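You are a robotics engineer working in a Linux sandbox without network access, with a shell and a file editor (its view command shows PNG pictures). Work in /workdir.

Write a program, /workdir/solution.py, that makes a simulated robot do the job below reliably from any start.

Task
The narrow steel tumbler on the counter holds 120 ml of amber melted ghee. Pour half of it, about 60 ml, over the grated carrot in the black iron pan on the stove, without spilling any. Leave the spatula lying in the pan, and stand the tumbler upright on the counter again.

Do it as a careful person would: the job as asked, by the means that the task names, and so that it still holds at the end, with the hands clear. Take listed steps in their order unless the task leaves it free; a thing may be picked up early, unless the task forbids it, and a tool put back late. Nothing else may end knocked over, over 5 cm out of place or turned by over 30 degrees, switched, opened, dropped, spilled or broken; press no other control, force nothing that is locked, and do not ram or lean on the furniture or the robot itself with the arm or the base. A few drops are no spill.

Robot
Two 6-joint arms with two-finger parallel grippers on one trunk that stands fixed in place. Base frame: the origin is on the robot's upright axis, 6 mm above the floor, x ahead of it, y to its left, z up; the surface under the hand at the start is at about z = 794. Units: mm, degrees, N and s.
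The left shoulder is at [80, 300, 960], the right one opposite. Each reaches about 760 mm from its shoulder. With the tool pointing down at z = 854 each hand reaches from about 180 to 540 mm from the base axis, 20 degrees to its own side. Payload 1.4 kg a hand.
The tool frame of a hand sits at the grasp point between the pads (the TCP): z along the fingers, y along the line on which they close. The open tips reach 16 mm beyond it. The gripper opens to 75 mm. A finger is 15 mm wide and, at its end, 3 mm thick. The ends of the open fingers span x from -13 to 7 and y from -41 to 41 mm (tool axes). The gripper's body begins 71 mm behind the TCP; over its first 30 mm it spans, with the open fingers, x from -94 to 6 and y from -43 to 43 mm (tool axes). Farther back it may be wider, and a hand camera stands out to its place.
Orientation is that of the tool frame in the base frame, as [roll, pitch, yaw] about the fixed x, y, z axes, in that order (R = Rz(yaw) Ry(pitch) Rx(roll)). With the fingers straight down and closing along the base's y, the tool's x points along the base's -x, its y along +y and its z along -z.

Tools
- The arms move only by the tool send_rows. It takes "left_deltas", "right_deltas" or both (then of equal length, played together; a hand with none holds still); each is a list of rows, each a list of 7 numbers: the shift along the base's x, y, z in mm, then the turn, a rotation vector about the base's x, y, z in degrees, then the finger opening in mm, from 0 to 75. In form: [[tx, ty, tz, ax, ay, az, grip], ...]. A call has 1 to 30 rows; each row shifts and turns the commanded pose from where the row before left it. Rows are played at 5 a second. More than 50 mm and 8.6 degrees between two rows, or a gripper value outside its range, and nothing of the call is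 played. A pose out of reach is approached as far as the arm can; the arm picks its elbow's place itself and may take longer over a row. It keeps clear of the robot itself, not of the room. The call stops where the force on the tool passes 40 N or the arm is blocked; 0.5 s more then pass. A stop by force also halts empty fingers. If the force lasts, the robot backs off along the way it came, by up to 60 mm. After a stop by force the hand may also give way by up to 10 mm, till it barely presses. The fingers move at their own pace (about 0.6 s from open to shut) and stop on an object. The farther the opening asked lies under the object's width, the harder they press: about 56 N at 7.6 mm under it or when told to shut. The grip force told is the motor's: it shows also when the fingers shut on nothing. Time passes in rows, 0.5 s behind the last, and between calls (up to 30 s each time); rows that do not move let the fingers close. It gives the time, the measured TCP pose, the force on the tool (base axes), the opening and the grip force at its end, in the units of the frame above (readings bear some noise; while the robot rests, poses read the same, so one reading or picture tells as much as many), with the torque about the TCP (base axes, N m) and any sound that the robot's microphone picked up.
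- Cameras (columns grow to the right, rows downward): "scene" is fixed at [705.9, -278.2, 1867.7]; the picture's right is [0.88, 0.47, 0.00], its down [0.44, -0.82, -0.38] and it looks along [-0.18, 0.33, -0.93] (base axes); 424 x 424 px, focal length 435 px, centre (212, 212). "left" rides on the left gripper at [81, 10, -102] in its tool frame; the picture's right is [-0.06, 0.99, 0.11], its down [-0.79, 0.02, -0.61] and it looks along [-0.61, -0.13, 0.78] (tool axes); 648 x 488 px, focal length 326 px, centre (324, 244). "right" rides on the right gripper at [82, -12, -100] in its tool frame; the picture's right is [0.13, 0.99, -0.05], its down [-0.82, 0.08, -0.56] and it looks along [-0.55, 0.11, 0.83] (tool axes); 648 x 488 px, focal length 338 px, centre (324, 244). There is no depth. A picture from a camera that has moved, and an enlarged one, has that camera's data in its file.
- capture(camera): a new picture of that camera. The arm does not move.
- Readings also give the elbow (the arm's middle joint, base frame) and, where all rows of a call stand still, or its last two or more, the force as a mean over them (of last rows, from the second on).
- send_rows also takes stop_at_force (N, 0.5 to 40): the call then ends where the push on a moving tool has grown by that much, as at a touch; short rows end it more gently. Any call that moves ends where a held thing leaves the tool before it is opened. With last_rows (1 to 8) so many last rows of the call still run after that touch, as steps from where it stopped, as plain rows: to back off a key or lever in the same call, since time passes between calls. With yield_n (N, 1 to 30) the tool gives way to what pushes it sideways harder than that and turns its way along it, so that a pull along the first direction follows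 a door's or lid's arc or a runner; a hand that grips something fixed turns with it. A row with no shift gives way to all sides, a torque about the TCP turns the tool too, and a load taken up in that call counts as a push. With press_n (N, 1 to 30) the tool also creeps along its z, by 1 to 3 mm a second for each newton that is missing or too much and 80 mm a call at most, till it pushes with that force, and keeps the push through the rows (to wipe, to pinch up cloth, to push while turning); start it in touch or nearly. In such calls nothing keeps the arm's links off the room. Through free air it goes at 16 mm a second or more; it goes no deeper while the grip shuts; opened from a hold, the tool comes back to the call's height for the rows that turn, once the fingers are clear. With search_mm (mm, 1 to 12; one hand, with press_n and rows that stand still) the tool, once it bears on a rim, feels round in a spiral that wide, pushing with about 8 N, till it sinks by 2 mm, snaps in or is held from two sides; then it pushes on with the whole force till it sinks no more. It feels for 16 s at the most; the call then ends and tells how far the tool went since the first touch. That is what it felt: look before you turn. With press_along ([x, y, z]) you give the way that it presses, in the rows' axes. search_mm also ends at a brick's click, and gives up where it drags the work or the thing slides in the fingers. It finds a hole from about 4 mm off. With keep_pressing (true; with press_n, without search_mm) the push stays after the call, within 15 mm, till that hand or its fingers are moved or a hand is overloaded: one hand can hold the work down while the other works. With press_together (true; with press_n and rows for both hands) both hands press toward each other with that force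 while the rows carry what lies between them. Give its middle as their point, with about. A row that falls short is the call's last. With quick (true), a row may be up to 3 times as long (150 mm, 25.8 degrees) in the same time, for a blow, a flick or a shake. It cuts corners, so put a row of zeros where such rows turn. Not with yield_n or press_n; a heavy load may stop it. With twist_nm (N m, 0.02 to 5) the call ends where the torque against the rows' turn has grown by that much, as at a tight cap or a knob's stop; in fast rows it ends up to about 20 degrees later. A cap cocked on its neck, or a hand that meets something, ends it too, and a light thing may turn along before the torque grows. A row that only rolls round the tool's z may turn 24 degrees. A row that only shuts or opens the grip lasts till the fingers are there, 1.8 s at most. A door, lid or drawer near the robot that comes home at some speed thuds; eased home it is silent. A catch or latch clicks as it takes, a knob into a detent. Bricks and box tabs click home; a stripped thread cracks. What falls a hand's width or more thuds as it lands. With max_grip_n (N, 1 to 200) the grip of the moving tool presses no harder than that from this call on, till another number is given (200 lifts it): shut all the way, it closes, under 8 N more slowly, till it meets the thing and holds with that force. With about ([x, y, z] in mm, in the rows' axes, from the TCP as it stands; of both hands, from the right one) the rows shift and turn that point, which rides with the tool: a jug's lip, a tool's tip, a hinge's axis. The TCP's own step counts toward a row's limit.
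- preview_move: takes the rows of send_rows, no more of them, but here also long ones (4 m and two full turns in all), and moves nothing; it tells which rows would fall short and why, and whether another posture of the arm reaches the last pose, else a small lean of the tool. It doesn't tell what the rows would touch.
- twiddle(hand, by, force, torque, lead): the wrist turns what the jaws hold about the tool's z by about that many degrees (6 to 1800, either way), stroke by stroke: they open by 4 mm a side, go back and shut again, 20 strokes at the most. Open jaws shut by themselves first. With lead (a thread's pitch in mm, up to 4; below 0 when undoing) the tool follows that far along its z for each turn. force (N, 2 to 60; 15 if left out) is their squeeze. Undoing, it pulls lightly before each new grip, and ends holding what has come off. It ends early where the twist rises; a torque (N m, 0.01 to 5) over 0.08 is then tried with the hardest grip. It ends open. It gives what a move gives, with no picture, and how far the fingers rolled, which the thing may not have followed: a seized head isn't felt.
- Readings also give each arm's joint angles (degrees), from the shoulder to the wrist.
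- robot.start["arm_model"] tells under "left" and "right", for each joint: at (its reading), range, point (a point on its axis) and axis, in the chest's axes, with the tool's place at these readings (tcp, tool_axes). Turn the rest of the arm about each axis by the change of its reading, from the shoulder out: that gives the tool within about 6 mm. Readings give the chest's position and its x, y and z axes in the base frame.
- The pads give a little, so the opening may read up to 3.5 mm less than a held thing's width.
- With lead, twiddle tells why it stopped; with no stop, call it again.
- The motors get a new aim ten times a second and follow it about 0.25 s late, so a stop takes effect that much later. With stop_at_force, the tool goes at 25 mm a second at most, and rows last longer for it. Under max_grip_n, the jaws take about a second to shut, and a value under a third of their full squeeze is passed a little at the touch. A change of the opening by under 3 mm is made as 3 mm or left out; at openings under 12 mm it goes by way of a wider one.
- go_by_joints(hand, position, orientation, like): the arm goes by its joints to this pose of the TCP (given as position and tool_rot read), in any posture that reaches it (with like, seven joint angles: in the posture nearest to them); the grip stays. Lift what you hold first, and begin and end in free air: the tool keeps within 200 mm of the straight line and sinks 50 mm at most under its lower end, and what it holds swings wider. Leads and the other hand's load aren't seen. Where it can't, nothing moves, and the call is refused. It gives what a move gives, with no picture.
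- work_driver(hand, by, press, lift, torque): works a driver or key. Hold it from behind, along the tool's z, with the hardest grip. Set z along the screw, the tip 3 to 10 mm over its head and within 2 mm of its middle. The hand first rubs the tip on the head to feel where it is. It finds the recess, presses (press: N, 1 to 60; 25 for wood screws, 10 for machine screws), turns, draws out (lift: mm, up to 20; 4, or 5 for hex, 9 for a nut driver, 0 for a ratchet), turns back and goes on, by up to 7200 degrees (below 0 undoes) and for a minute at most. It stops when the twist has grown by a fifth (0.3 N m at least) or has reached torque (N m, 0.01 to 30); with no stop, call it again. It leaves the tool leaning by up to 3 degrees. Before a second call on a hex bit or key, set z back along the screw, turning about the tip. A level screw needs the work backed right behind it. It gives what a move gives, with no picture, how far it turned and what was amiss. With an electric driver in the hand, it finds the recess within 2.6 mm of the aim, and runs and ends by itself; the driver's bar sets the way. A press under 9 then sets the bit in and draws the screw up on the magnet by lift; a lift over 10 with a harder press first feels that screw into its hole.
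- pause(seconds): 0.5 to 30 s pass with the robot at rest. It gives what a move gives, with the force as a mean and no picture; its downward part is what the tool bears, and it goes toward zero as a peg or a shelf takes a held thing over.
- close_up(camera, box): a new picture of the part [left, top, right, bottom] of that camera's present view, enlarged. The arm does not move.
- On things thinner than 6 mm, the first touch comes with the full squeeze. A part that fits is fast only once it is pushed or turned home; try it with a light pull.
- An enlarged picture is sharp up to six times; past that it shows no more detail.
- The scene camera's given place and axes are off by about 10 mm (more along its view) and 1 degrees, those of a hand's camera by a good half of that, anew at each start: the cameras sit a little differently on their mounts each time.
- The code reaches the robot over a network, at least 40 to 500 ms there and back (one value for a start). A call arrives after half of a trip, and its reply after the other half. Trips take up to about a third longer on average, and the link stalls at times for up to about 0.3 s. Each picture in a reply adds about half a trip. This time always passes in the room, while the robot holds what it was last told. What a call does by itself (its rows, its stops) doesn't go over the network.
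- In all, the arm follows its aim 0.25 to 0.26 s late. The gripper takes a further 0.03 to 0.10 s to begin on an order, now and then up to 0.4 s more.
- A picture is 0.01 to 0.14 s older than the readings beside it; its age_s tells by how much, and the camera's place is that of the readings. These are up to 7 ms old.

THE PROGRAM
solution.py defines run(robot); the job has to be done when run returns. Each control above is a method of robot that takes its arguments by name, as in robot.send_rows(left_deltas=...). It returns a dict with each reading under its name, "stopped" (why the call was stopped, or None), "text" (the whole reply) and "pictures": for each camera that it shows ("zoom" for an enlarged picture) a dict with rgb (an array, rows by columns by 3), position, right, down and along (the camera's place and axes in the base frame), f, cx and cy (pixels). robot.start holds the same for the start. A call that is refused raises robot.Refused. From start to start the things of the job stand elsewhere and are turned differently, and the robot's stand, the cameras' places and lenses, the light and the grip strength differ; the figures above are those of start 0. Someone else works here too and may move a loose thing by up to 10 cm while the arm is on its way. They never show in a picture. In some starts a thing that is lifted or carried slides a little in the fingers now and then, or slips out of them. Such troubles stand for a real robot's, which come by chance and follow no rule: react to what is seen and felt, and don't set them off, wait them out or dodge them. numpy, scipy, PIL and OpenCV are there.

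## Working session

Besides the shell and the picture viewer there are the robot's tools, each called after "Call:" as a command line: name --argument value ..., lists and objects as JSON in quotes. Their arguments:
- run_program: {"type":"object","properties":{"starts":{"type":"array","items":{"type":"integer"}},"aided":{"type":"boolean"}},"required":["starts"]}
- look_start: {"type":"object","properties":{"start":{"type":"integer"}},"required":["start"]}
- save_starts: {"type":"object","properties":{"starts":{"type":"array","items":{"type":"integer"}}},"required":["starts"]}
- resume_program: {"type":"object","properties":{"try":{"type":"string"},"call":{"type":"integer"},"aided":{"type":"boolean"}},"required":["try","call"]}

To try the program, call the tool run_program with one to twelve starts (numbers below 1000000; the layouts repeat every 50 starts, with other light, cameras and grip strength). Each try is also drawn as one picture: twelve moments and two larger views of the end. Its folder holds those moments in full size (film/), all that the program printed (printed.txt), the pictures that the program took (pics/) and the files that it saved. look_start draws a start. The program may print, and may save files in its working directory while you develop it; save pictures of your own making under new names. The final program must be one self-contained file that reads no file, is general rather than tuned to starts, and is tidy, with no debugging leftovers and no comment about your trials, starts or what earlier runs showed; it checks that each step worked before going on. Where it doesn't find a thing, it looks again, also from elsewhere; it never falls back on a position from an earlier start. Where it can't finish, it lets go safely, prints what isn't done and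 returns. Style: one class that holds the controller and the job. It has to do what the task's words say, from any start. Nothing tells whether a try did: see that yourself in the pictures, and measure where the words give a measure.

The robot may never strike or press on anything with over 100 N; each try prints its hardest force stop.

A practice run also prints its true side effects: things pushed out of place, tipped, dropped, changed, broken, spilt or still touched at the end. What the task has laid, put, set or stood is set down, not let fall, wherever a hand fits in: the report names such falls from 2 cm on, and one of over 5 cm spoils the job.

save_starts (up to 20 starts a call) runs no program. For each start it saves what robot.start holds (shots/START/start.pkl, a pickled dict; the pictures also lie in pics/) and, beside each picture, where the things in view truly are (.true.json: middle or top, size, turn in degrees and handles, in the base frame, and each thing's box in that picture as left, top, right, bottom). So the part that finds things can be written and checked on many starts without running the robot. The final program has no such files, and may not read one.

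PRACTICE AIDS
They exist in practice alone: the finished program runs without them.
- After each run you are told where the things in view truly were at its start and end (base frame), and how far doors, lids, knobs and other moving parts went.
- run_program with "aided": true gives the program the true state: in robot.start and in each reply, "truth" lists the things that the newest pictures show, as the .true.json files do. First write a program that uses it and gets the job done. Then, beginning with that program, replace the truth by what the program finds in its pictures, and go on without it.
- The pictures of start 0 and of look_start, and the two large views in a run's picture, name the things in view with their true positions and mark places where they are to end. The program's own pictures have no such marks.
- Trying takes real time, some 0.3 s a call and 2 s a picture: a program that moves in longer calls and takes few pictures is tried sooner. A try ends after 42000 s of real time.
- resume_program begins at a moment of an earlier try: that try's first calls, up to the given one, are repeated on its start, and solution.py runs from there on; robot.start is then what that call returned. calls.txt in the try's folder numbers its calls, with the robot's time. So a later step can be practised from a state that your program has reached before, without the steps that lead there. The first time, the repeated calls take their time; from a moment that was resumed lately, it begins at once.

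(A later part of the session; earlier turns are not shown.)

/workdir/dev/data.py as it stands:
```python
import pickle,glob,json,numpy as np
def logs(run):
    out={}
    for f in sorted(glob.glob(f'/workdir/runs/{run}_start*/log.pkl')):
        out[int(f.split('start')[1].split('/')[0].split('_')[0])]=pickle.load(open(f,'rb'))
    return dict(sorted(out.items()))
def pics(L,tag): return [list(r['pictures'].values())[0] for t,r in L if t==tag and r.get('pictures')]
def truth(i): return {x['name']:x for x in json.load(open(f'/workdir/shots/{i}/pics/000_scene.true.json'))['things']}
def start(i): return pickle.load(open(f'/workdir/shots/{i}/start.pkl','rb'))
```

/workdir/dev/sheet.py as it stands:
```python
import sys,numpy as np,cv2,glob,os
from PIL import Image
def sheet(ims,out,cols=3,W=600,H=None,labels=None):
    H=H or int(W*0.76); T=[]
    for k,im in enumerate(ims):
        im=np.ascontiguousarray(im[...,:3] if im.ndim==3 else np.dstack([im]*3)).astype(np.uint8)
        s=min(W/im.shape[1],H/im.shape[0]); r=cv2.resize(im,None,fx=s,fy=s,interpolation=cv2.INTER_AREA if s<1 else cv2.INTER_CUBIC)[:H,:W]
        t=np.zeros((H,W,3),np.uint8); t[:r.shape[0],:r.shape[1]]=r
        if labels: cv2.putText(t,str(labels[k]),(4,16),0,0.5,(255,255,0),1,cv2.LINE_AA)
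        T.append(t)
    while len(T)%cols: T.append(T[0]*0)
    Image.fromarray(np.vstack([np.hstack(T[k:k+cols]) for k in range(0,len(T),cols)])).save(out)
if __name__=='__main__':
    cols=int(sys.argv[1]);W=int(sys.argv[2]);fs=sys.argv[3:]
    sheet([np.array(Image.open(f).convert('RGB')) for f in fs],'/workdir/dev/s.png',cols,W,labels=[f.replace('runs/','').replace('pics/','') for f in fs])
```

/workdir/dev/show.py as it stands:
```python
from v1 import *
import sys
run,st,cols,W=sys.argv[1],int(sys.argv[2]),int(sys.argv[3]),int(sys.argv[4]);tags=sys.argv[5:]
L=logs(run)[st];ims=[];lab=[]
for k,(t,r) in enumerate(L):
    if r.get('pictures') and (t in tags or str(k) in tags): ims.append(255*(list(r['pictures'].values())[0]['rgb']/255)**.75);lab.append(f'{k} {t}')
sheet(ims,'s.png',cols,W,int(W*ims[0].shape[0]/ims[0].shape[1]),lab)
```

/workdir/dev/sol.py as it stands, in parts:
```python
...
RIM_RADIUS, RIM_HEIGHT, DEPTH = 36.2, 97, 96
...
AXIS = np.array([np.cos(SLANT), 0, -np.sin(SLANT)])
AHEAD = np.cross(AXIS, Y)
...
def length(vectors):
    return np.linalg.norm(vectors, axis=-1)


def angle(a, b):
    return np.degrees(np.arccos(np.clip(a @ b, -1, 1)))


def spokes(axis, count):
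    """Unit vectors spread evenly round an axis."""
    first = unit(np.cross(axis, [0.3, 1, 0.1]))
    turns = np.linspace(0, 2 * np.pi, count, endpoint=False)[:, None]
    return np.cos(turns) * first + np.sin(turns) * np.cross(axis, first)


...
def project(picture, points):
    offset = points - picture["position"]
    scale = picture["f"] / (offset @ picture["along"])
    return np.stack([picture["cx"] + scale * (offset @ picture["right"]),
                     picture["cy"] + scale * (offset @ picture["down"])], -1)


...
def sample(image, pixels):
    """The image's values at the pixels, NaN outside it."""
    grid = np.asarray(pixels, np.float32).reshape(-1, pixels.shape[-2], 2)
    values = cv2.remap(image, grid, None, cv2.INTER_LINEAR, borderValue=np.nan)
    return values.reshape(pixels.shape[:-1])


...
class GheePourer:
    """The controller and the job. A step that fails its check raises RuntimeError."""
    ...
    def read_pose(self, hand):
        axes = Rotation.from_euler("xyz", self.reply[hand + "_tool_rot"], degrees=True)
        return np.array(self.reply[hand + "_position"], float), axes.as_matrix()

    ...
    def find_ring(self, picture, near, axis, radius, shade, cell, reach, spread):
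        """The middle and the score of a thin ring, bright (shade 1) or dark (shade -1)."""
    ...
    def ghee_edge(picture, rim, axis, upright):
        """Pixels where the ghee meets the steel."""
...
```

```bash
cd /workdir; grep -E "survey|pick_up|best_place" runs/008_start3/trace.txt | sed 's/  */ /g' | cut -c1-330
```

```text
7 t8 survey() -> pan [ 756.2 154.9 1038.1] foot [339.8 -96.7 807.7] pots (([ 580. -176. 912.7] 88) ([ 428. -440. 889.7] 48) ([ 496. -348. 889.7] 48))
25 t33 pick_up(right 111) -> 
25 t33 best_place((right 1) (left -1)) -> ([323.3 -15.9 807.7] 115) 
25 t33 best_place((right 1) (left 1)) -> ([403.2 -19.4 807.7] 115) 
48 t63 survey() -> pan [ 757.3 155.7 1038.1] foot [325.5 -11. 807.4] pots (([ 580. -176. 912.4] 88) ([ 496. -348. 889.4] 48))
67 t90 pick_up(left -115) -> 
67 t90 best_place((left -1)) -> ([325.5 -11. 807.4] -115) 
119 t209 survey() -> pan [ 757.3 155.7 1038.1] foot [329.1 -14.2 807.3] pots (([ 580. -176. 912.3] 88) ([ 498. -348. 889.3] 48))
139 t237 pick_up(left -115) -> 
139 t237 best_place((left -1)) -> ([329.1 -14.2 807.3] -115) 
189 t356 survey() -> pan [ 757.3 155.7 1038.1] foot [338. -19.5 810.4] pots (([ 580. -176. 915.4] 88) ([ 496. -346. 892.4] 48))
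209 t384 pick_up(left -115) -> 
209 t384 best_place((left -1)) -> ([338. -19.5 810.4] -115) 
257 t457 survey() -> pan [ 757.4 155.3 1038.1] foot [348.6 -27.8 809.6] pots (([ 580. -176. 914.6] 88) ([ 496. -348. 891.6] 48))
```

```bash
cd /workdir; grep -E "gauge_tilted|see_over|find_ring" runs/008_start3/trace.txt | sed 's/  */ /g' | cut -c1-150 | head -32; cd dev; cat > t15.py <<'E'
from sol import *
from data import *
from sheet import sheet
import sys
np.set_printoptions(precision=1,suppress=True,linewidth=200)
LL=logs(sys.argv[1]);ims=[];lab=[]
for a in sys.argv[2:]:
    i,k=map(int,a.split(':'));L=LL[i]
    class R: start=L[0][1]
    s=GheePourer(R);name,args,res,s.held=L[k][1]['gauge'];p=args[0];im=(255*(p['rgb']/255)**.7).astype(np.uint8).copy()
    rim,axis=s.held if name=='gauge_tilted' else (s.find_ring(p,args[1],args[2],RIM_RADIUS,1,.6,*args[3:5])[0],args[2])
    seen,sc=s.find_ring(p,rim,axis,RIM_RADIUS,1,.6,15,.12);print(a,seen-rim,sc,getattr(s,name)(*args))
    for u,v in s.ghee_edge(p,rim,axis,name!='gauge_tilted')[::2]: im[int(v+.5),int(u+.5)]=(0,255,255)
    c=project(p,rim);r=int(length(project(p,rim+45*spokes(axis,4)[0])-c));ims.append(cv2.getRectSubPix(im,(2*r,2*r),tuple(c)));lab.append(a)
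sheet(ims,'s.png',min(len(ims),5),380,380,lab)
E
python3 t15.py 008 10:29 10:32 10:35 3:71
```

```text
6 t8 find_ring() -> ([ 756.2 154.9 1038.1] 0.3943991) 
47 t63 find_ring() -> ([ 757.3 155.7 1038.1] 0.3889312) 
71 t103 gauge_tilted() -> 
79 t126 gauge_tilted() -> 
87 t149 gauge_tilted() -> 
95 t172 gauge_tilted() -> 
118 t209 find_ring() -> ([ 757.3 155.7 1038.1] 0.38874838) 
143 t252 gauge_tilted() -> 
151 t275 gauge_tilted() -> 
159 t298 gauge_tilted() -> 
167 t322 gauge_tilted() -> 
188 t356 find_ring() -> ([ 757.3 155.7 1038.1] 0.38463974) 
213 t394 gauge_tilted() -> (u[ -7.3 -35.1 44.7] 120.04) tilt 39.3 read 45.5
214 t394 find_ring() -> ([ 659.7 192.4 1130.2] 0.5395993) 
214 t394 see_over_pan() -> stand [328.4 -61. 824.9] shift [-28.2 -19.1 50.4] lean [-5.7 -0.7 -3.4] gap 61.4
216 t397 gauge_tilted() -> (u[-10.4 -37.8 41.8] 118.13) tilt 43.7 read 49.4 land [-114.3 20. ]
217 t397 find_ring() -> ([ 668. 207.1 1142.8] 0.5747438) 
217 t397 see_over_pan() -> stand [328.4 -61. 824.9] shift [-26.7 -19.9 52.4] lean [-6.6 -1.8 -2.1] gap 61.4
219 t400 gauge_tilted() -> (u[-10.7 -41.6 37.9] 117.91) tilt 49.0 read 53.9 land [-80.5 27.6]
221 t403 gauge_tilted() -> (u[-10.2 -44.1 35.1] 118.28) tilt 52.7 read 57.7 land [-63.1 24.4]
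223 t406 gauge_tilted() -> (u[-10.9 -46.5 31.7] 108.76) tilt 56.9 read 61.5 land [-51.6 22.1]
225 t408 gauge_tilted() -> (u[-13.4 -48.4 27.5] 90.40) tilt 61.8 read 65.3 land [-49.5 21.1]
227 t410 gauge_tilted() -> (u[-13.4 -49.6 25.3] 74.90) tilt 64.3 read 68.4 land [-48.9 21.8]
229 t412 gauge_tilted() -> (u[-12.8 -50.3 24.3] 66.45) tilt 65.4 read 69.5 land [-48.3 21. ]
231 t414 gauge_tilted() -> (u[-13.1 -50.4 23.9] 61.45) tilt 65.8 read 69.5 land [-48.4 21. ]
256 t457 find_ring() -> ([ 757.4 155.3 1038.1] 0.3977251) 
10:29 [ 0.7  0.1 -0.9] 0.65567166 (array([ 0.5, -0.6, -0.6]), np.float64(121.81993958497891))
10:32 [ 0.6 -0.5 -1.1] 0.68389 (array([ 0.5, -0.6, -0.7]), np.float64(121.79982014505546))
10:35 [ 0.7  0.1 -0.9] 0.66203797 (array([ 0.3, -0.7, -0.7]), np.float64(121.29162872407912))
3:71 [ 2.9 -0.6 -5.5] 0.69147146 None
```

View /workdir/dev/s.png

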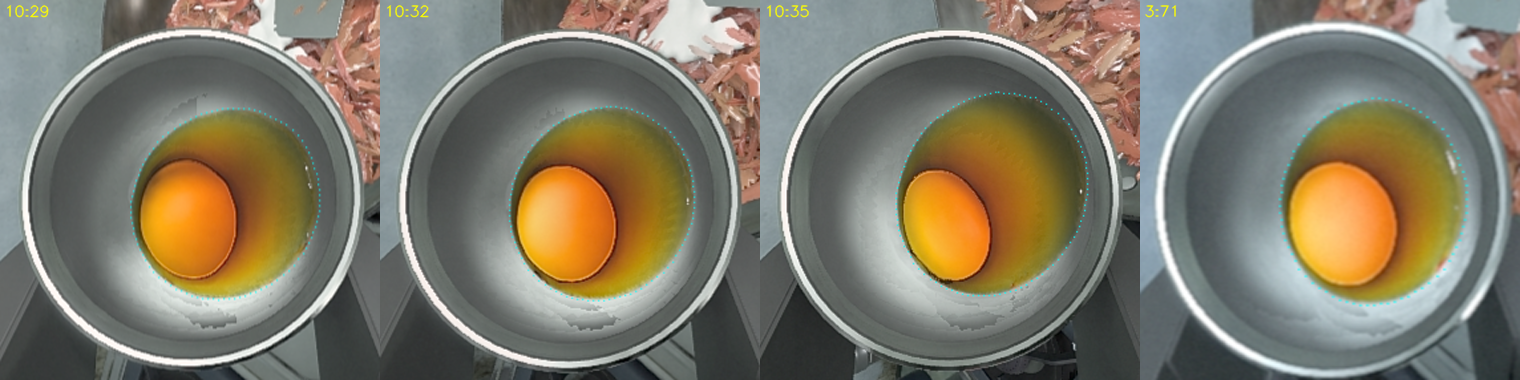

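```bash
cd /workdir/dev; cat > t16.py <<'E'
from sol import *
from data import *
from sheet import sheet
np.set_printoptions(precision=1,suppress=True,linewidth=200)
LL=logs('008');ims=[];lab=[]
def unw(p,c,u,l):
    P=project(p,c+np.arange(41,29,-.1)[:,None,None]*spokes(u,450));ims.append(np.nan_to_num(255*(np.dstack([sample(p['rgb'][...,j].astype(np.float32),P) for j in range(3)])/255)**.7));lab.append(l);ims[-1][48,::8]=(255,0,0)
for i,ks in((10,(7,25,29,30,33,51)),(3,(7,67,71,209,214,217))):
    L=LL[i]
    class R: start=L[0][1]
    s=GheePourer(R)
    for k,(t,r) in enumerate(L):
        if 'left_position' in r: s.reply=r
        if 'gauge' in r and r['gauge'][3]: s.held=r['gauge'][3]
        tr={x['name']:x for x in r.get('truth') or []}.get('steel tumbler')
        if r.get('pictures') and t in('see_over_pan','let_run','aim_over_carrot','see_held') and tr and (i==10 or k>200):
            pl,ax=s.read_pose('left');print(i,k,t,'read-true',pl+ax@(s.held[0]-48*s.held[1])-tr['centre'],'tilt true',tr['tilt'],'read %.1f'%angle(ax[2],s.held[1]),'gauge %.1f'%angle(r['gauge'][2][0],s.held[1]) if 'gauge' in r and 'tilted' in r['gauge'][0] else '')
        if k in ks:
            if t=='see_over_pan':
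                p=r['pictures']['zoom'];u=ax@s.held[1];c=s.find_ring(p,np.array(tr['centre'])+48*u,u,RIM_RADIUS,1,.6,45,.05)[0];unw(p,c,u,f'{i}:{k} scene')
            else:
                n,a,res,h=r['gauge'];unw(a[0],*(h if 'tilted' in n else res[:2]),f'{i}:{k} {t}')
sheet(ims,'s.png',3,450,124,lab)
E
python3 t16.py
```

```text
10 21 see_held read-true [-3.3 -1.  13.7] tilt true 0 read 3.7 
10 25 see_held read-true [-3.1  0.3 15.2] tilt true 1 read 2.9 
10 29 aim_over_carrot read-true [-4.7  2.2 10.2] tilt true 39 read 38.7 gauge 40.6
10 30 see_over_pan read-true [-4.7  2.2 10.2] tilt true 39 read 38.7 
10 32 aim_over_carrot read-true [-4.4  1.6 11. ] tilt true 42 read 41.3 gauge 37.7
10 33 see_over_pan read-true [-4.4  1.6 11. ] tilt true 42 read 41.3 
10 35 let_run read-true [-3.6 -1.8  9.7] tilt true 52 read 51.2 gauge 49.0
10 37 let_run read-true [-2.5 -1.9 10.7] tilt true 56 read 54.8 gauge 55.7
10 39 let_run read-true [-1.8 -2.6  7.9] tilt true 61 read 58.9 gauge 57.6
10 41 let_run read-true [-2.4 -2.4  9.3] tilt true 64 read 62.4 gauge 63.1
10 43 let_run read-true [-3.1 -2.6  9.2] tilt true 66 read 64.5 gauge 64.9
10 45 let_run read-true [-2.8 -2.4  9. ] tilt true 67 read 65.1 gauge 65.2
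10 47 let_run read-true [-2.7 -1.7  9.2] tilt true 67 read 65.8 gauge 65.9
10 49 let_run read-true [-2.6 -1.7  8.8] tilt true 67 read 65.8 gauge 65.7
10 51 let_run read-true [-2.6 -1.7  8.8] tilt true 67 read 65.8 gauge 65.8
10 59 see_held read-true [-4.7 -0.1 13.9] tilt true 1 read 3.7 
3 205 see_held read-true [ -3.8 -16.5  15.5] tilt true 0 read 6.5 
3 209 see_held read-true [ -5.1 -16.5  16.3] tilt true 1 read 6.7 
3 213 aim_over_carrot read-true [-1.7  3.9 28.8] tilt true 41 read 45.5 gauge 39.3
3 214 see_over_pan read-true [-1.7  3.9 28.8] tilt true 41 read 45.5 
3 216 aim_over_carrot read-true [ 0.1  2.3 32.4] tilt true 45 read 49.4 gauge 43.7
3 217 see_over_pan read-true [ 0.1  2.3 32.4] tilt true 45 read 49.4 
3 219 let_run read-true [ 2.5  4.8 37.1] tilt true 50 read 53.9 gauge 49.0
3 221 let_run read-true [ 2.5  4.8 38.4] tilt true 54 read 57.7 gauge 52.7
3 223 let_run read-true [ 1.6  4.7 40.2] tilt true 59 read 61.5 gauge 56.9
3 225 let_run read-true [-1.4  4.1 39.3] tilt true 63 read 65.3 gauge 61.8
3 227 let_run read-true [-2.9  4.6 37.7] tilt true 66 read 68.4 gauge 64.3
3 229 let_run read-true [-3.1  3.5 37.9] tilt true 67 read 69.5 gauge 65.4
3 231 let_run read-true [-3.2  3.5 38.1] tilt true 67 read 69.5 gauge 65.8
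3 239 see_held read-true [ -5.1 -15.9   8.4] tilt true 1 read 7.0 
```

View /workdir/dev/s.png

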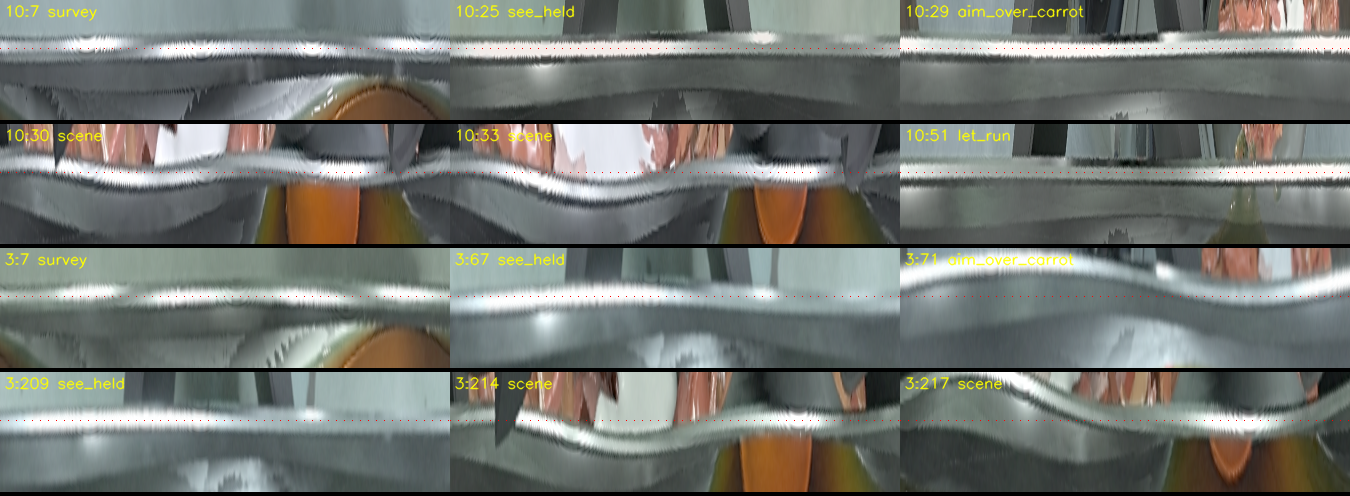

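```bash
cd /workdir/dev; cat > hold.py <<'E'
from sol import *
from data import *
import sys
np.set_printoptions(precision=1,suppress=True,linewidth=200)
for i in sys.argv[2:]:
  L=logs(sys.argv[1])[int(i)]
  for k,(t,r) in enumerate(L):
    if 'left_position' in r: last=r
    if t=='see_held' and 'gauge' in r and r['gauge'][2]:
        h=list(r['pictures'])[0];c,u,v=r['gauge'][2];tr={x['name']:x for x in r.get('truth') or []}.get('steel tumbler',{})
        print(i,k,h[0],round(last['time']),np.array([c@AHEAD,c[1],c@AXIS]),np.degrees([u@AHEAD,u[1]]),round(v,1),last[h+'_finger_gap'],last[h+'_grip_force'],tr.get('foot_top_z',[''])[0],tr.get('tilt',''))
E
python3 hold.py 008 3; python3 show.py 008 3 4 450 67 71 75 99
```

```text
3 21 r 29 [ 1.1  0.9 36.7] [0.7 0.5] 120.1 62.5 40.4 808.0 0
3 25 r 33 [ 2.2  0.  25.1] [ 2.2 -2.5] 121.9 64.8 0.9 809.0 3
3 29 r 39 [ 2.   0.4 24.2] [ 1.9 -1.5] 119.7 64.4 40.1 838.0 1
3 64 l 87 [-1.3 -0.7 34. ] [ 0.6 -0.9] 118.0 62.2 39.6 808.0 0
3 67 l 90 [-1.4  0.1 34.4] [ 0.8 -0.8] 116.9 62.2 39.6 820.0 1
3 75 l 114 [-4.9 -0.2 45. ] [-3.7 -0.1] 117.3 59.9 40.1 845.0 3
3 83 l 137 [-6.4 -0.  55.5] [-8.2  0.6] 117.6 58.1 41.8 843.0 5
3 91 l 159 [-6.6  0.2 59.2] [-12.1   0.8] 118.3 57.4 39.6 838.0 5
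3 99 l 183 [-2.4 -2.  58.8] [-21.7  -1.6] 131.5 51.4 34.0 837.0 8
3 135 l 233 [-1.5 -0.4 34.9] [ 0.7 -0.9] 118.4 62.9 40.3 808.0 0
3 139 l 237 [-0.8 -0.2 35.3] [ 1.  -0.9] 117.7 62.9 40.1 819.0 1
3 147 l 263 [-3.   1.7 38.2] [-0.7  2.7] 117.0 61.4 45.0 835.0 5
3 155 l 286 [-4.6 -0.3 45.1] [-2.1  0.3] 119.8 59.9 36.0 842.0 2
3 163 l 310 [-5.4  1.  52.9] [-5.3  0.7] 116.8 58.5 41.6 844.0 2
3 171 l 332 [-6.4  0.1 55.7] [-9.1  0.8] 118.1 58.1 37.5 837.0 4
3 205 l 380 [ 1.9 -0.  38.9] [-0.4  0.5] 118.5 61.4 39.7 808.0 0
3 209 l 384 [ 2.3  0.2 38.8] [-0.3  0.5] 118.4 61.4 39.5 823.0 1
3 239 l 432 [ 2.  -0.  45.9] [-0.2  0.3] 63.9 59.6 41.8 846.0 1
```

View /workdir/dev/s.png

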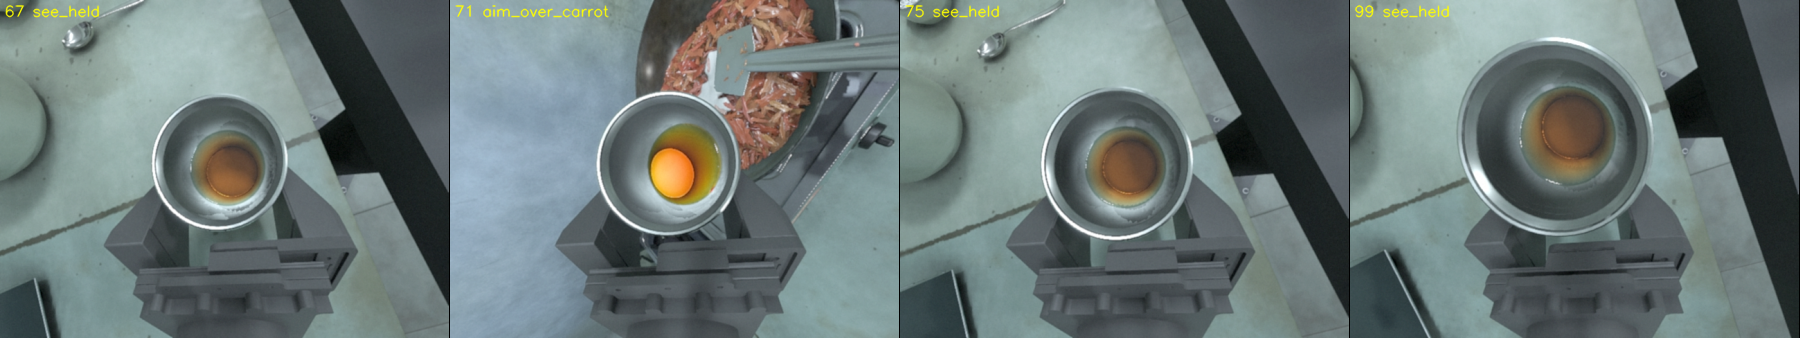

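```bash
cd /workdir/dev; wc -l sol.py; sed -n 1,420p sol.py
```

```text
916 sol.py
"""Pour half of the ghee from the steel tumbler over the carrot in the pan.

The tumbler is taken from the side with the fingers slanting down, so that the hand's camera
looks straight into it. That camera guides the grasp and gauges the ghee, upright and tilted.

A posture is [bearing, reach, height, pitch, swing, roll]: the wrist's place about the arm's
upright axis, the last link's angle under the horizontal, and the last two joints. Units are
mm, degrees and ml.
"""
import itertools

import cv2
import numpy as np
from scipy.ndimage import gaussian_filter1d
from scipy.optimize import brentq, least_squares
from scipy.spatial.transform import Rotation

X, Y, UP = np.eye(3)
SIDES = {"left": 1, "right": -1}

# The arm, and balls (x, y, z, radius in the tool frame) that cover the hand.
SHOULDER, UPPER_ARM, FOREARM, LAST_LINK = (20, 960), 264, 252.2, 74
WRIST = np.array([-44, 0, -166.25])
MAX_SPAN, MAX_ROLL = 515, 115
HAND_BALLS = np.array(
    [(x, side * y, z, r) for side in (1, -1) for x, y, z, r in (
        (0, 40, 8, 8), (-10, 43, -20, 16), (-8, 50, -58, 16), (-45, 48, -45, 16),
        (-88, 50, -62, 16), (-8, 30, -83, 14), (-80, 30, -83, 14))]
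    + [(-44, 0, -110, 30), (-44, 0, -145, 30), (-44, 0, -175, 36), (-80, 0, -107, 18),
       (20, 0, -111, 8), (50, 0, -111, 8), (88, 0, -111, 24)], float)
FINGER_EDGES = np.array([
    [(6, 37, 10), (6, 40.8, -45)], [(-9, 37.5, 9.5), (-45, 37.5, -40)],
    [(6, 41, 12), (6, 44.8, -8)], [(6, 45.5, -12), (6, 60, -47)],
    [(5, 37.5, 14.2), (-5, 37.5, 14)], [(6, 42, -62), (6, 58, -62)]])

# The tumbler. Levels count from its inner floor.
RIM_RADIUS, RIM_HEIGHT, DEPTH = 36.2, 97, 96
FLOOR_RADIUS, NECK_RADIUS, NECK_LEVEL = 25.2, 33.2, 91
TAPER = (NECK_RADIUS - FLOOR_RADIUS) / NECK_LEVEL
REFRACTIVE_INDEX = 1.35
PORTION = 60

# The grasp: the tumbler's axis and the level way ahead, in the tool frame.
SLANT = np.radians(45)
AXIS = np.array([np.cos(SLANT), 0, -np.sin(SLANT)])
AHEAD = np.cross(AXIS, Y)
GRIP_HEIGHT, GRIP_FORCE, OPEN, LIFT = 61, 45, 75, 16
USUAL_HOLD = (RIM_HEIGHT - GRIP_HEIGHT) * AXIS, AXIS
APPROACH = ((85, 100), (45, 48), (20, 21), (0, 0))  # behind and above the grasp
TUMBLER_BALLS = np.array([[*AXIS * at, r] for at, r in ((-38, 31), (-5, 33), (27, 39))])

# The cooker, from the middle of the pan's rim, with x toward the wall.
PAN_RADIUS, PAN_HEIGHT, CARROT_DEPTH = 148, 209, 18
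SPATULA = np.array([[-10.0, -30, -15], [-303, -89, 38]])
PAN_HANDLE = np.array([[-84, 130, 0], [-91, 142, 34], [-64, 166, 49], [-30, 155, 36], [-22, 152, -1]])
KNOB = np.array([-196, 0, -154])
STOVE_MIDDLE, STOVE_HALF = np.array([-14, 221, -161]), np.array([160, 374, 48])
ROUGH_COUNTER = 794
AMPLE_ROOM, ENOUGH_ROOM = 40, 24
THROW, FARTHEST_LANDING = 8, 108


def unit(vectors):
    return vectors / np.linalg.norm(vectors, axis=-1, keepdims=True)


def length(vectors):
    return np.linalg.norm(vectors, axis=-1)


def angle(a, b):
    return np.degrees(np.arccos(np.clip(a @ b, -1, 1)))


def spokes(axis, count):
    """Unit vectors spread evenly round an axis."""
    first = unit(np.cross(axis, [0.3, 1, 0.1]))
    turns = np.linspace(0, 2 * np.pi, count, endpoint=False)[:, None]
    return np.cos(turns) * first + np.sin(turns) * np.cross(axis, first)


def box_distance(excess):
    """Signed distance from a box or cylinder, given how far a point is beyond each face."""
    return length(np.maximum(excess, 0)) + np.minimum(excess.max(-1), 0)


def post_distance(points, top, radius):
    offset = points - top
    return box_distance(np.stack([length(offset[..., :2]) - radius, offset[..., 2]], -1))


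def rod_distance(points, a, b):
    along = np.clip((points - a) @ (b - a) / length(b - a) ** 2, 0, 1)
    return length(points - a - along[..., None] * (b - a))


def project(picture, points):
    offset = points - picture["position"]
    scale = picture["f"] / (offset @ picture["along"])
    return np.stack([picture["cx"] + scale * (offset @ picture["right"]),
                     picture["cy"] + scale * (offset @ picture["down"])], -1)


def rays(picture, pixels):
    return picture["along"] + ((pixels[..., :1] - picture["cx"]) * picture["right"]
                               + (pixels[..., 1:] - picture["cy"]) * picture["down"]) / picture["f"]


def on_plane(picture, pixels, point, normal):
    ways = rays(picture, pixels)
    reach = ((point - picture["position"]) @ normal) / (ways @ normal)
    return picture["position"] + ways * reach[..., None]


def sample(image, pixels):
    """The image's values at the pixels, NaN outside it."""
    grid = np.asarray(pixels, np.float32).reshape(-1, pixels.shape[-2], 2)
    values = cv2.remap(image, grid, None, cv2.INTER_LINEAR, borderValue=np.nan)
    return values.reshape(pixels.shape[:-1])


def blur(image, sigma):
    return cv2.GaussianBlur(image, (0, 0), sigma)


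def brightness(picture):
    return np.log(picture["rgb"].astype(np.float32).mean(2) + 12)


def outlines(mask, speck):
    mask = cv2.morphologyEx(mask.astype(np.uint8), cv2.MORPH_OPEN, np.ones((speck, speck)))
    return [c[:, 0] for c in cv2.findContours(mask, cv2.RETR_EXTERNAL, cv2.CHAIN_APPROX_NONE)[0]]


class GheePourer:
    """The controller and the job. A step that fails its check raises RuntimeError."""

    def __init__(self, robot):
        self.robot = robot
        self.reply = robot.start
        self.random = np.random.default_rng(0)
        self.aim = {hand: self.posture(hand) for hand in SIDES}
        self.sag = {hand: np.zeros(6) for hand in SIDES}  # the aim less the posture reached
        self.camera_shift = {}
        self.shift = np.zeros(3)  # a place by the arm's readings less that by the scene camera
        self.lean = np.zeros(3)  # turns the true upright into the one by the arm's readings
        self.pan = self.cooker_axes = self.foot = None  # by the scene camera
        self.pots = []
        self.hand = None  # the arm at work
        self.stand = None  # the tumbler's place and the lean there, while the hand is at it
        self.held = None  # the held tumbler's rim and axis, in the tool frame
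        self.plan = None  # the way to pour, while the tumbler is over the pan
        self.full = self.remaining = None

    # Kinematics. These take one posture or any array of them.

    @staticmethod
    def arm_base(hand):
        return np.array([60.0, 300 * SIDES[hand], 0])

    @staticmethod
    def wrist_axes(posture):
        """The way outward, the last link's way, the swing's axis and the tool's axes."""
        bearing, pitch, swing, roll = (np.radians(posture[..., k, None]) for k in (0, 3, 4, 5))
        outward = np.cos(bearing) * X + np.sin(bearing) * Y
        across = np.cross(UP, outward)
        link = np.cos(pitch) * outward - np.sin(pitch) * UP
        hinge = np.cross(link, across)
        z = np.cos(swing) * link + np.sin(swing) * across
        x = np.sin(roll) * np.cross(hinge, z) - np.cos(roll) * hinge
        return outward, link, hinge, np.stack([x, np.cross(z, x), z], -1)

    def tool_pose(self, hand, posture):
        outward, _, _, axes = self.wrist_axes(posture)
        wrist = self.arm_base(hand) + posture[..., 1:2] * outward + posture[..., 2:3] * UP
        return wrist - axes @ WRIST, axes

    def read_pose(self, hand):
        axes = Rotation.from_euler("xyz", self.reply[hand + "_tool_rot"], degrees=True)
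        return np.array(self.reply[hand + "_position"], float), axes.as_matrix()

    def posture(self, hand):
        """The posture that the arm reads."""
        place, axes = self.read_pose(hand)
        x, _, z = axes.T
        wrist = place + axes @ WRIST - self.arm_base(hand)
        outward = unit(wrist * [1, 1, 0])
        across = np.cross(UP, outward)
        hinge = unit(np.cross(z, across))
        bearing, *hand_angles = np.degrees([
            np.arctan2(wrist[1], wrist[0]), np.arctan2(-z[2], z @ outward),
            np.arcsin(z @ across), np.arctan2(x @ np.cross(hinge, z), -x @ hinge)])
        return np.array([bearing, wrist @ outward, wrist[2], *hand_angles])

    def posture_for(self, hand, point, place, upward, roll):
        """The posture that puts a point of the tool at a place, with a way of the tool upward."""
        cos, sin = np.cos(np.radians(roll)), np.sin(np.radians(roll))
        pitch = np.degrees(np.arccos(sin * upward[1] - cos * upward[0]))
        swing = np.degrees(np.arctan2(sin * upward[0] + cos * upward[1], -upward[2]))
        lever = self.wrist_axes(np.array([0, 0, 0, pitch, swing, roll]))[3] @ (point - WRIST)
        x, y, z = np.moveaxis(place - self.arm_base(hand), -1, 0)
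        reach = np.sqrt(np.maximum(x * x + y * y - lever[1] ** 2, 0))
        bearing = np.degrees(np.arctan2(y, x) - np.arctan2(lever[1], reach))
        parts = np.broadcast_arrays(bearing, reach - lever[0], z - lever[2], pitch, swing, roll)
        return np.stack(parts, -1)

    @staticmethod
    def arm_shape(posture):
        """The upper arm's angle from upright (radians), and about how many mm the joints spare."""
        pitch = np.radians(posture[..., 3])
        out = posture[..., 1] - SHOULDER[0] - LAST_LINK * np.cos(pitch)
        up = posture[..., 2] - SHOULDER[1] + LAST_LINK * np.sin(pitch)
        span = np.hypot(out, up)
        bend = (span ** 2 - UPPER_ARM ** 2 - FOREARM ** 2) / (2 * UPPER_ARM * FOREARM)
        elbow = np.arccos(np.clip(bend, -1, 1))
        upper = np.arctan2(out, up) - np.arctan2(FOREARM * np.sin(elbow),
                                                 UPPER_ARM + FOREARM * np.cos(elbow))
        wrist = np.degrees(pitch - upper - elbow) + 90
        return upper, np.min([MAX_SPAN - span, span - 150, 2 * (101 - wrist), 2 * (wrist + 74)], 0)

    @staticmethod
    def within_reach(posture, spare=0):
        """The posture, drawn in as far as the stretched arm needs."""
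        pitch = np.radians(posture[..., 3])
        up = posture[..., 2] - SHOULDER[1] + LAST_LINK * np.sin(pitch)
        out = np.sqrt(np.maximum((MAX_SPAN - spare) ** 2 - up ** 2, 0))
        posture = posture.copy()
        posture[..., 1] = np.minimum(posture[..., 1], SHOULDER[0] + out + LAST_LINK * np.cos(pitch))
        posture[..., 5] = np.clip(posture[..., 5], -MAX_ROLL - 1, MAX_ROLL + 1)
        return posture

    # Motion.

    def play(self, hand, rows, **options):
        """Send rows; if they end early, take up the aim from where the arm is."""
        opening = OPEN if self.held is None or hand != self.hand else 0
        rows = [[*map(float, row), opening] for row in rows]
        for first in range(0, len(rows), 30):
            self.reply = self.robot.send_rows(**{hand + "_deltas": rows[first:first + 30]}, **options)
            if self.reply["stopped"] or "out of reach" in self.reply["text"]:
                self.aim[hand] = self.posture(hand) + self.sag[hand]
                raise RuntimeError(f"the {hand} arm stopped: {self.reply['stopped'] or 'out of reach'}")

    def drive(self, hand, aim, speed):
        """Lead the aim to a posture, kept within the joints' ranges, at speed mm a row."""
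        aim = self.within_reach(aim)
        change = aim - self.aim[hand]
        travel = max(length(change * [9, 1, 1, 3, 3, 1]), 5 * length(change * [1, 0, 0, 1, 1, 1]))
        count = int(travel / speed) + 1
        places, axes = self.tool_pose(hand, np.linspace(self.aim[hand], aim, count + 1))
        turns = Rotation.from_matrix(axes[1:] @ axes[:-1].transpose(0, 2, 1)).as_rotvec(degrees=True)
        rows = []
        for row in np.hstack([np.diff(places, axis=0), turns]):
            parts = int(max(length(row[:3]) / 48, length(row[3:]) / 8)) + 1
            rows += [row / parts] * parts
        self.aim[hand] = aim
        self.play(hand, rows)

    def move(self, hand, posture, speed=12, settle=0):
        """Go to a posture, learning how far the soft joints stay behind their aim."""
        for _ in range(settle + 1):
            self.drive(hand, posture + self.sag[hand], speed)
            self.sag[hand] += 0.8 * (self.aim[hand] - self.posture(hand) - self.sag[hand])
            miss = length(self.read_pose(hand)[0] - self.tool_pose(hand, posture)[0])
            if miss < 3:
                return
        if miss > 45:
            raise RuntimeError(f"the {hand} hand is {miss:.0f} mm off its aim")

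    def travel(self, hand, goal):
        """Go to a posture by way of two others, chosen for room on a short way."""
        start = self.posture(hand)
        best = np.array([[0, 0, 40, 0.3], [0, 0, 40, 0.7]])
        for spread in (1, 1, 0.5, 0.25, 0.12):
            tries = best + spread * self.random.normal(size=(80, 2, 4)) * [15, 80, 80, 0.3]
            tries[0] = best
            vias = start + np.clip(tries[..., 3:], 0, 1) * (goal - start)
            vias[..., :3] += tries[..., :3]
            knots = np.insert(np.insert(vias, 0, start, axis=1), 3, goal, axis=1)
            legs = np.diff(knots, axis=1)
            path = knots[:, :-1, None] + np.linspace(0.04, 1, 14)[:, None] * legs[:, :, None]
            room = self.room(hand, path, self.held is not None, travelling=True)
            strain = np.maximum(8 - self.arm_shape(path)[1], 0)
            toll = 1 + (np.maximum(65 - room, 0) / 15) ** 3 + strain ** 2
            costs = (toll.mean(2) * length(legs * [7, 1, 1, 2, 2, 1])).sum(1)
            choice = costs.argmin()
            best = tries[choice]
        if room[choice].min() < min(8, room[choice, 0, 0] - 3, room[choice, -1, -1] - 3):
            raise RuntimeError("there is no free way for the arm")
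        for knot in knots[choice, 1:]:
            self.move(hand, knot, 35 if self.held is None else 20)

    def park(self, hand, bearing=30):
        """A posture out of the scene camera's way and the other arm's."""
        bearing = SIDES[hand] * max(bearing, SIDES[hand] * self.aim[hand][0])
        return np.array([bearing, 250, 1200, 60, 0, 0.0])

    # Planning.

    def room(self, hand, posture, holding, travelling=False):
        """The least distance between the arm in a posture and the things round it."""
        outward, link, hinge, axes = self.wrist_axes(posture)
        wrist = self.arm_base(hand) + posture[..., 1:2] * outward + posture[..., 2:3] * UP
        knuckle = wrist - LAST_LINK * link
        upper = self.arm_shape(posture)[0][..., None]
        elbow = (self.arm_base(hand) + (SHOULDER[0] + UPPER_ARM * np.sin(upper)) * outward
                 + (SHOULDER[1] + UPPER_ARM * np.cos(upper)) * UP)
        arm = [wrist + 62 * hinge, (wrist + knuckle) / 2 + 30 * hinge]
        arm += [knuckle + (elbow - knuckle) * part for part in (0, 0.25, 0.5)]
        balls = np.vstack([HAND_BALLS * [1, 0.88, 1, 1], TUMBLER_BALLS]) if holding else HAND_BALLS
        points = wrist[..., None, :] + (balls[:, :3] - WRIST) @ np.swapaxes(axes, -1, -2)
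        points = np.concatenate([points, np.stack(arm, -2)], -2)
        seen = points - self.shift
        local = (seen - self.pan) @ self.cooker_axes
        distances = [
            box_distance(abs(points - 863 * UP) - [192, 415, 32]),
            post_distance(points, self.arm_base(hand) * [1, -1, 1] + 1250 * UP, 70),
            box_distance(abs(local - STOVE_MIDDLE) - STOVE_HALF),
            np.maximum(length(local - 70 * UP) - 165, local[..., 2] - 7),
            length(local - KNOB) - 24,
            rod_distance(local, *SPATULA) - 10]
        distances += [rod_distance(local, a, b) - 8 for a, b in zip(PAN_HANDLE, PAN_HANDLE[1:])]
        distances += [post_distance(seen, top, radius) for top, radius in self.pots]
        if travelling:
            distances.append(seen[..., 2] - self.foot[2] + 35)
            if not holding:
                distances.append(post_distance(seen, self.foot + RIM_HEIGHT * UP, 130) + 15)
        return (np.min(distances, 0) - np.append(balls[:, 3], [40] * len(arm))).min(-1)

    def beside(self, hand, foot, roll, behind=0, above=0):
        """The posture behind and above the grasp of a tumbler that stands at foot."""
        rim, axis = self.held or USUAL_HOLD
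        point = rim - (RIM_HEIGHT + above) * axis + behind * AHEAD
        return self.posture_for(hand, point, foot, unit(axis + np.cross(self.lean, axis)), roll)

    def best_grasp(self, hand, side, feet):
        """The room and the roll of the best grasp from one side, for tumblers at these places."""
        rolls = side * np.arange(MAX_ROLL, 59, -4)
        rooms = []
        for roll in rolls:
            way = np.array([self.beside(hand, feet + self.shift, roll, *step)
                            for step in (*APPROACH, (0, LIFT))])
            room = np.minimum(self.room(hand, way, False), 2 * self.arm_shape(way)[1] - 10)
            room[0] -= 8
            rooms.append(np.minimum(room.min(0), AMPLE_ROOM))
        return np.max(rooms, 0), rolls[np.argmax(rooms, 0)]

    def best_place(self, *grasps):
        """A free place between the stove and the counter's edge that suits all these grasps."""
        here = (self.foot - self.pan) @ self.cooker_axes
        local = here + 20 * np.mgrid[-12:13, -12:31, 0:1].reshape(3, -1).T
        local = local[(abs(local[:, 0] + 370) < 85) & (abs(local[:, 1] - 20) < 220)]
        feet = self.pan + local @ self.cooker_axes.T
        fits = [self.best_grasp(hand, side, feet) for hand, side in grasps]
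        room = np.min([room for room, _ in fits]
                      + [post_distance(feet, top, radius) - 50 for top, radius in self.pots], 0)
        best = np.argmax(room - 0.03 * length(feet - self.foot))
        return feet[best], fits[0][1][best]

    def tilted(self, hand, plan, tilt):
        """The posture at a tilt, with the lip as near the planned spot as the arm reaches.

        Until the ghee nears the lip, the hand stays farther back and higher.
        """
        side, heading, swing, spot = plan
        lip, spout, axis = self.spout(side, heading)
        upward = np.cos(np.radians(tilt)) * axis - np.sin(np.radians(tilt)) * spout
        upward = unit(upward + np.cross(self.lean, upward))
        share = np.clip(-np.tan(np.radians(swing)) * upward[2] / length(upward[:2]), -1, 1)
        roll = 180 - np.degrees(np.arcsin(share) + np.arctan2(side * upward[1], upward[0]))
        early = max(self.brim_tilt(self.remaining) - 3 - tilt, 0)
        place = spot + self.shift + 3 * early * UP
        posture = self.posture_for(hand, lip, place, upward, side * min(roll, MAX_ROLL))
        posture = self.within_reach(posture + self.sag[hand], 1.5) - self.sag[hand]
        return posture - [0, 2 * early, 0, 0, 0, 0]

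    def spout(self, side, heading):
        """In the tool frame: the lip that pours, the way from the axis to it, and the axis."""
        rim, axis = self.held or USUAL_HOLD
        way = np.cos(np.radians(heading)) * AHEAD - side * np.sin(np.radians(heading)) * Y
        way = unit(way - (way @ axis) * axis)
        return rim + RIM_RADIUS * way, way, axis

    def landing(self, plan, place, axes):
        """Where the ghee comes down from a pose of the tool, from the middle of the pan."""
        lip, _, axis = self.spout(*plan[:2])
        stream = place + axes @ (lip + THROW * axis)
        return ((stream - self.shift - self.pan) @ self.cooker_axes)[..., :2]

    def best_pour(self, hand, side):
        """The merit (below 0: unfit) and the plan of a low pour, well inside the carrot."""
        local = np.mgrid[-90:1:10, -70:71:10, 60:121:10].reshape(3, -1).T.astype(float)
        local = local[abs(length(local[:, :2]) - 72) < 20]
        spots = self.pan + local @ self.cooker_axes.T
        onset = self.brim_tilt(self.remaining)
        tilts = onset - 3, onset + 3, self.brim_tilt(self.to_keep()) + 2
        best = -np.inf, None
        for heading, swing in itertools.product((60, 70, 78, 85, 92), (-20, -5, 10)):
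            plan = side, heading, swing, spots
            way = np.array([self.tilted(hand, plan, tilt) for tilt in tilts])
            landings = self.landing(plan, *self.tool_pose(hand, way[1:]))
            off_middle = length(landings).max(0)
            off_spatula = rod_distance(landings, *SPATULA[:, :2]).min(0)
            fit = np.flatnonzero((off_middle < FARTHEST_LANDING) & (off_spatula > 38))
            if not len(fit):
                continue
            room = self.room(hand, way[:, fit], True).min(0)
            merit = (100 - 0.3 * (local[fit, 2] - 60) - 0.015 * (off_middle[fit] - 45) ** 2
                     - 0.1 * np.maximum(32 - room, 0) ** 2 - 0.5 * np.maximum(60 - off_spatula[fit], 0))
            if merit.max() > best[0]:
                best = merit.max(), (side, heading, swing, spots[fit[merit.argmax()]])
        return best

    # Shapes in pictures.

    @staticmethod
    def edge_strength(picture, points, ways, sigma):
        """From 0 to 1: how clearly edges show at these points, running these ways."""
        down, right = np.gradient(blur(brightness(picture), sigma))
        pixels = project(picture, points)
```

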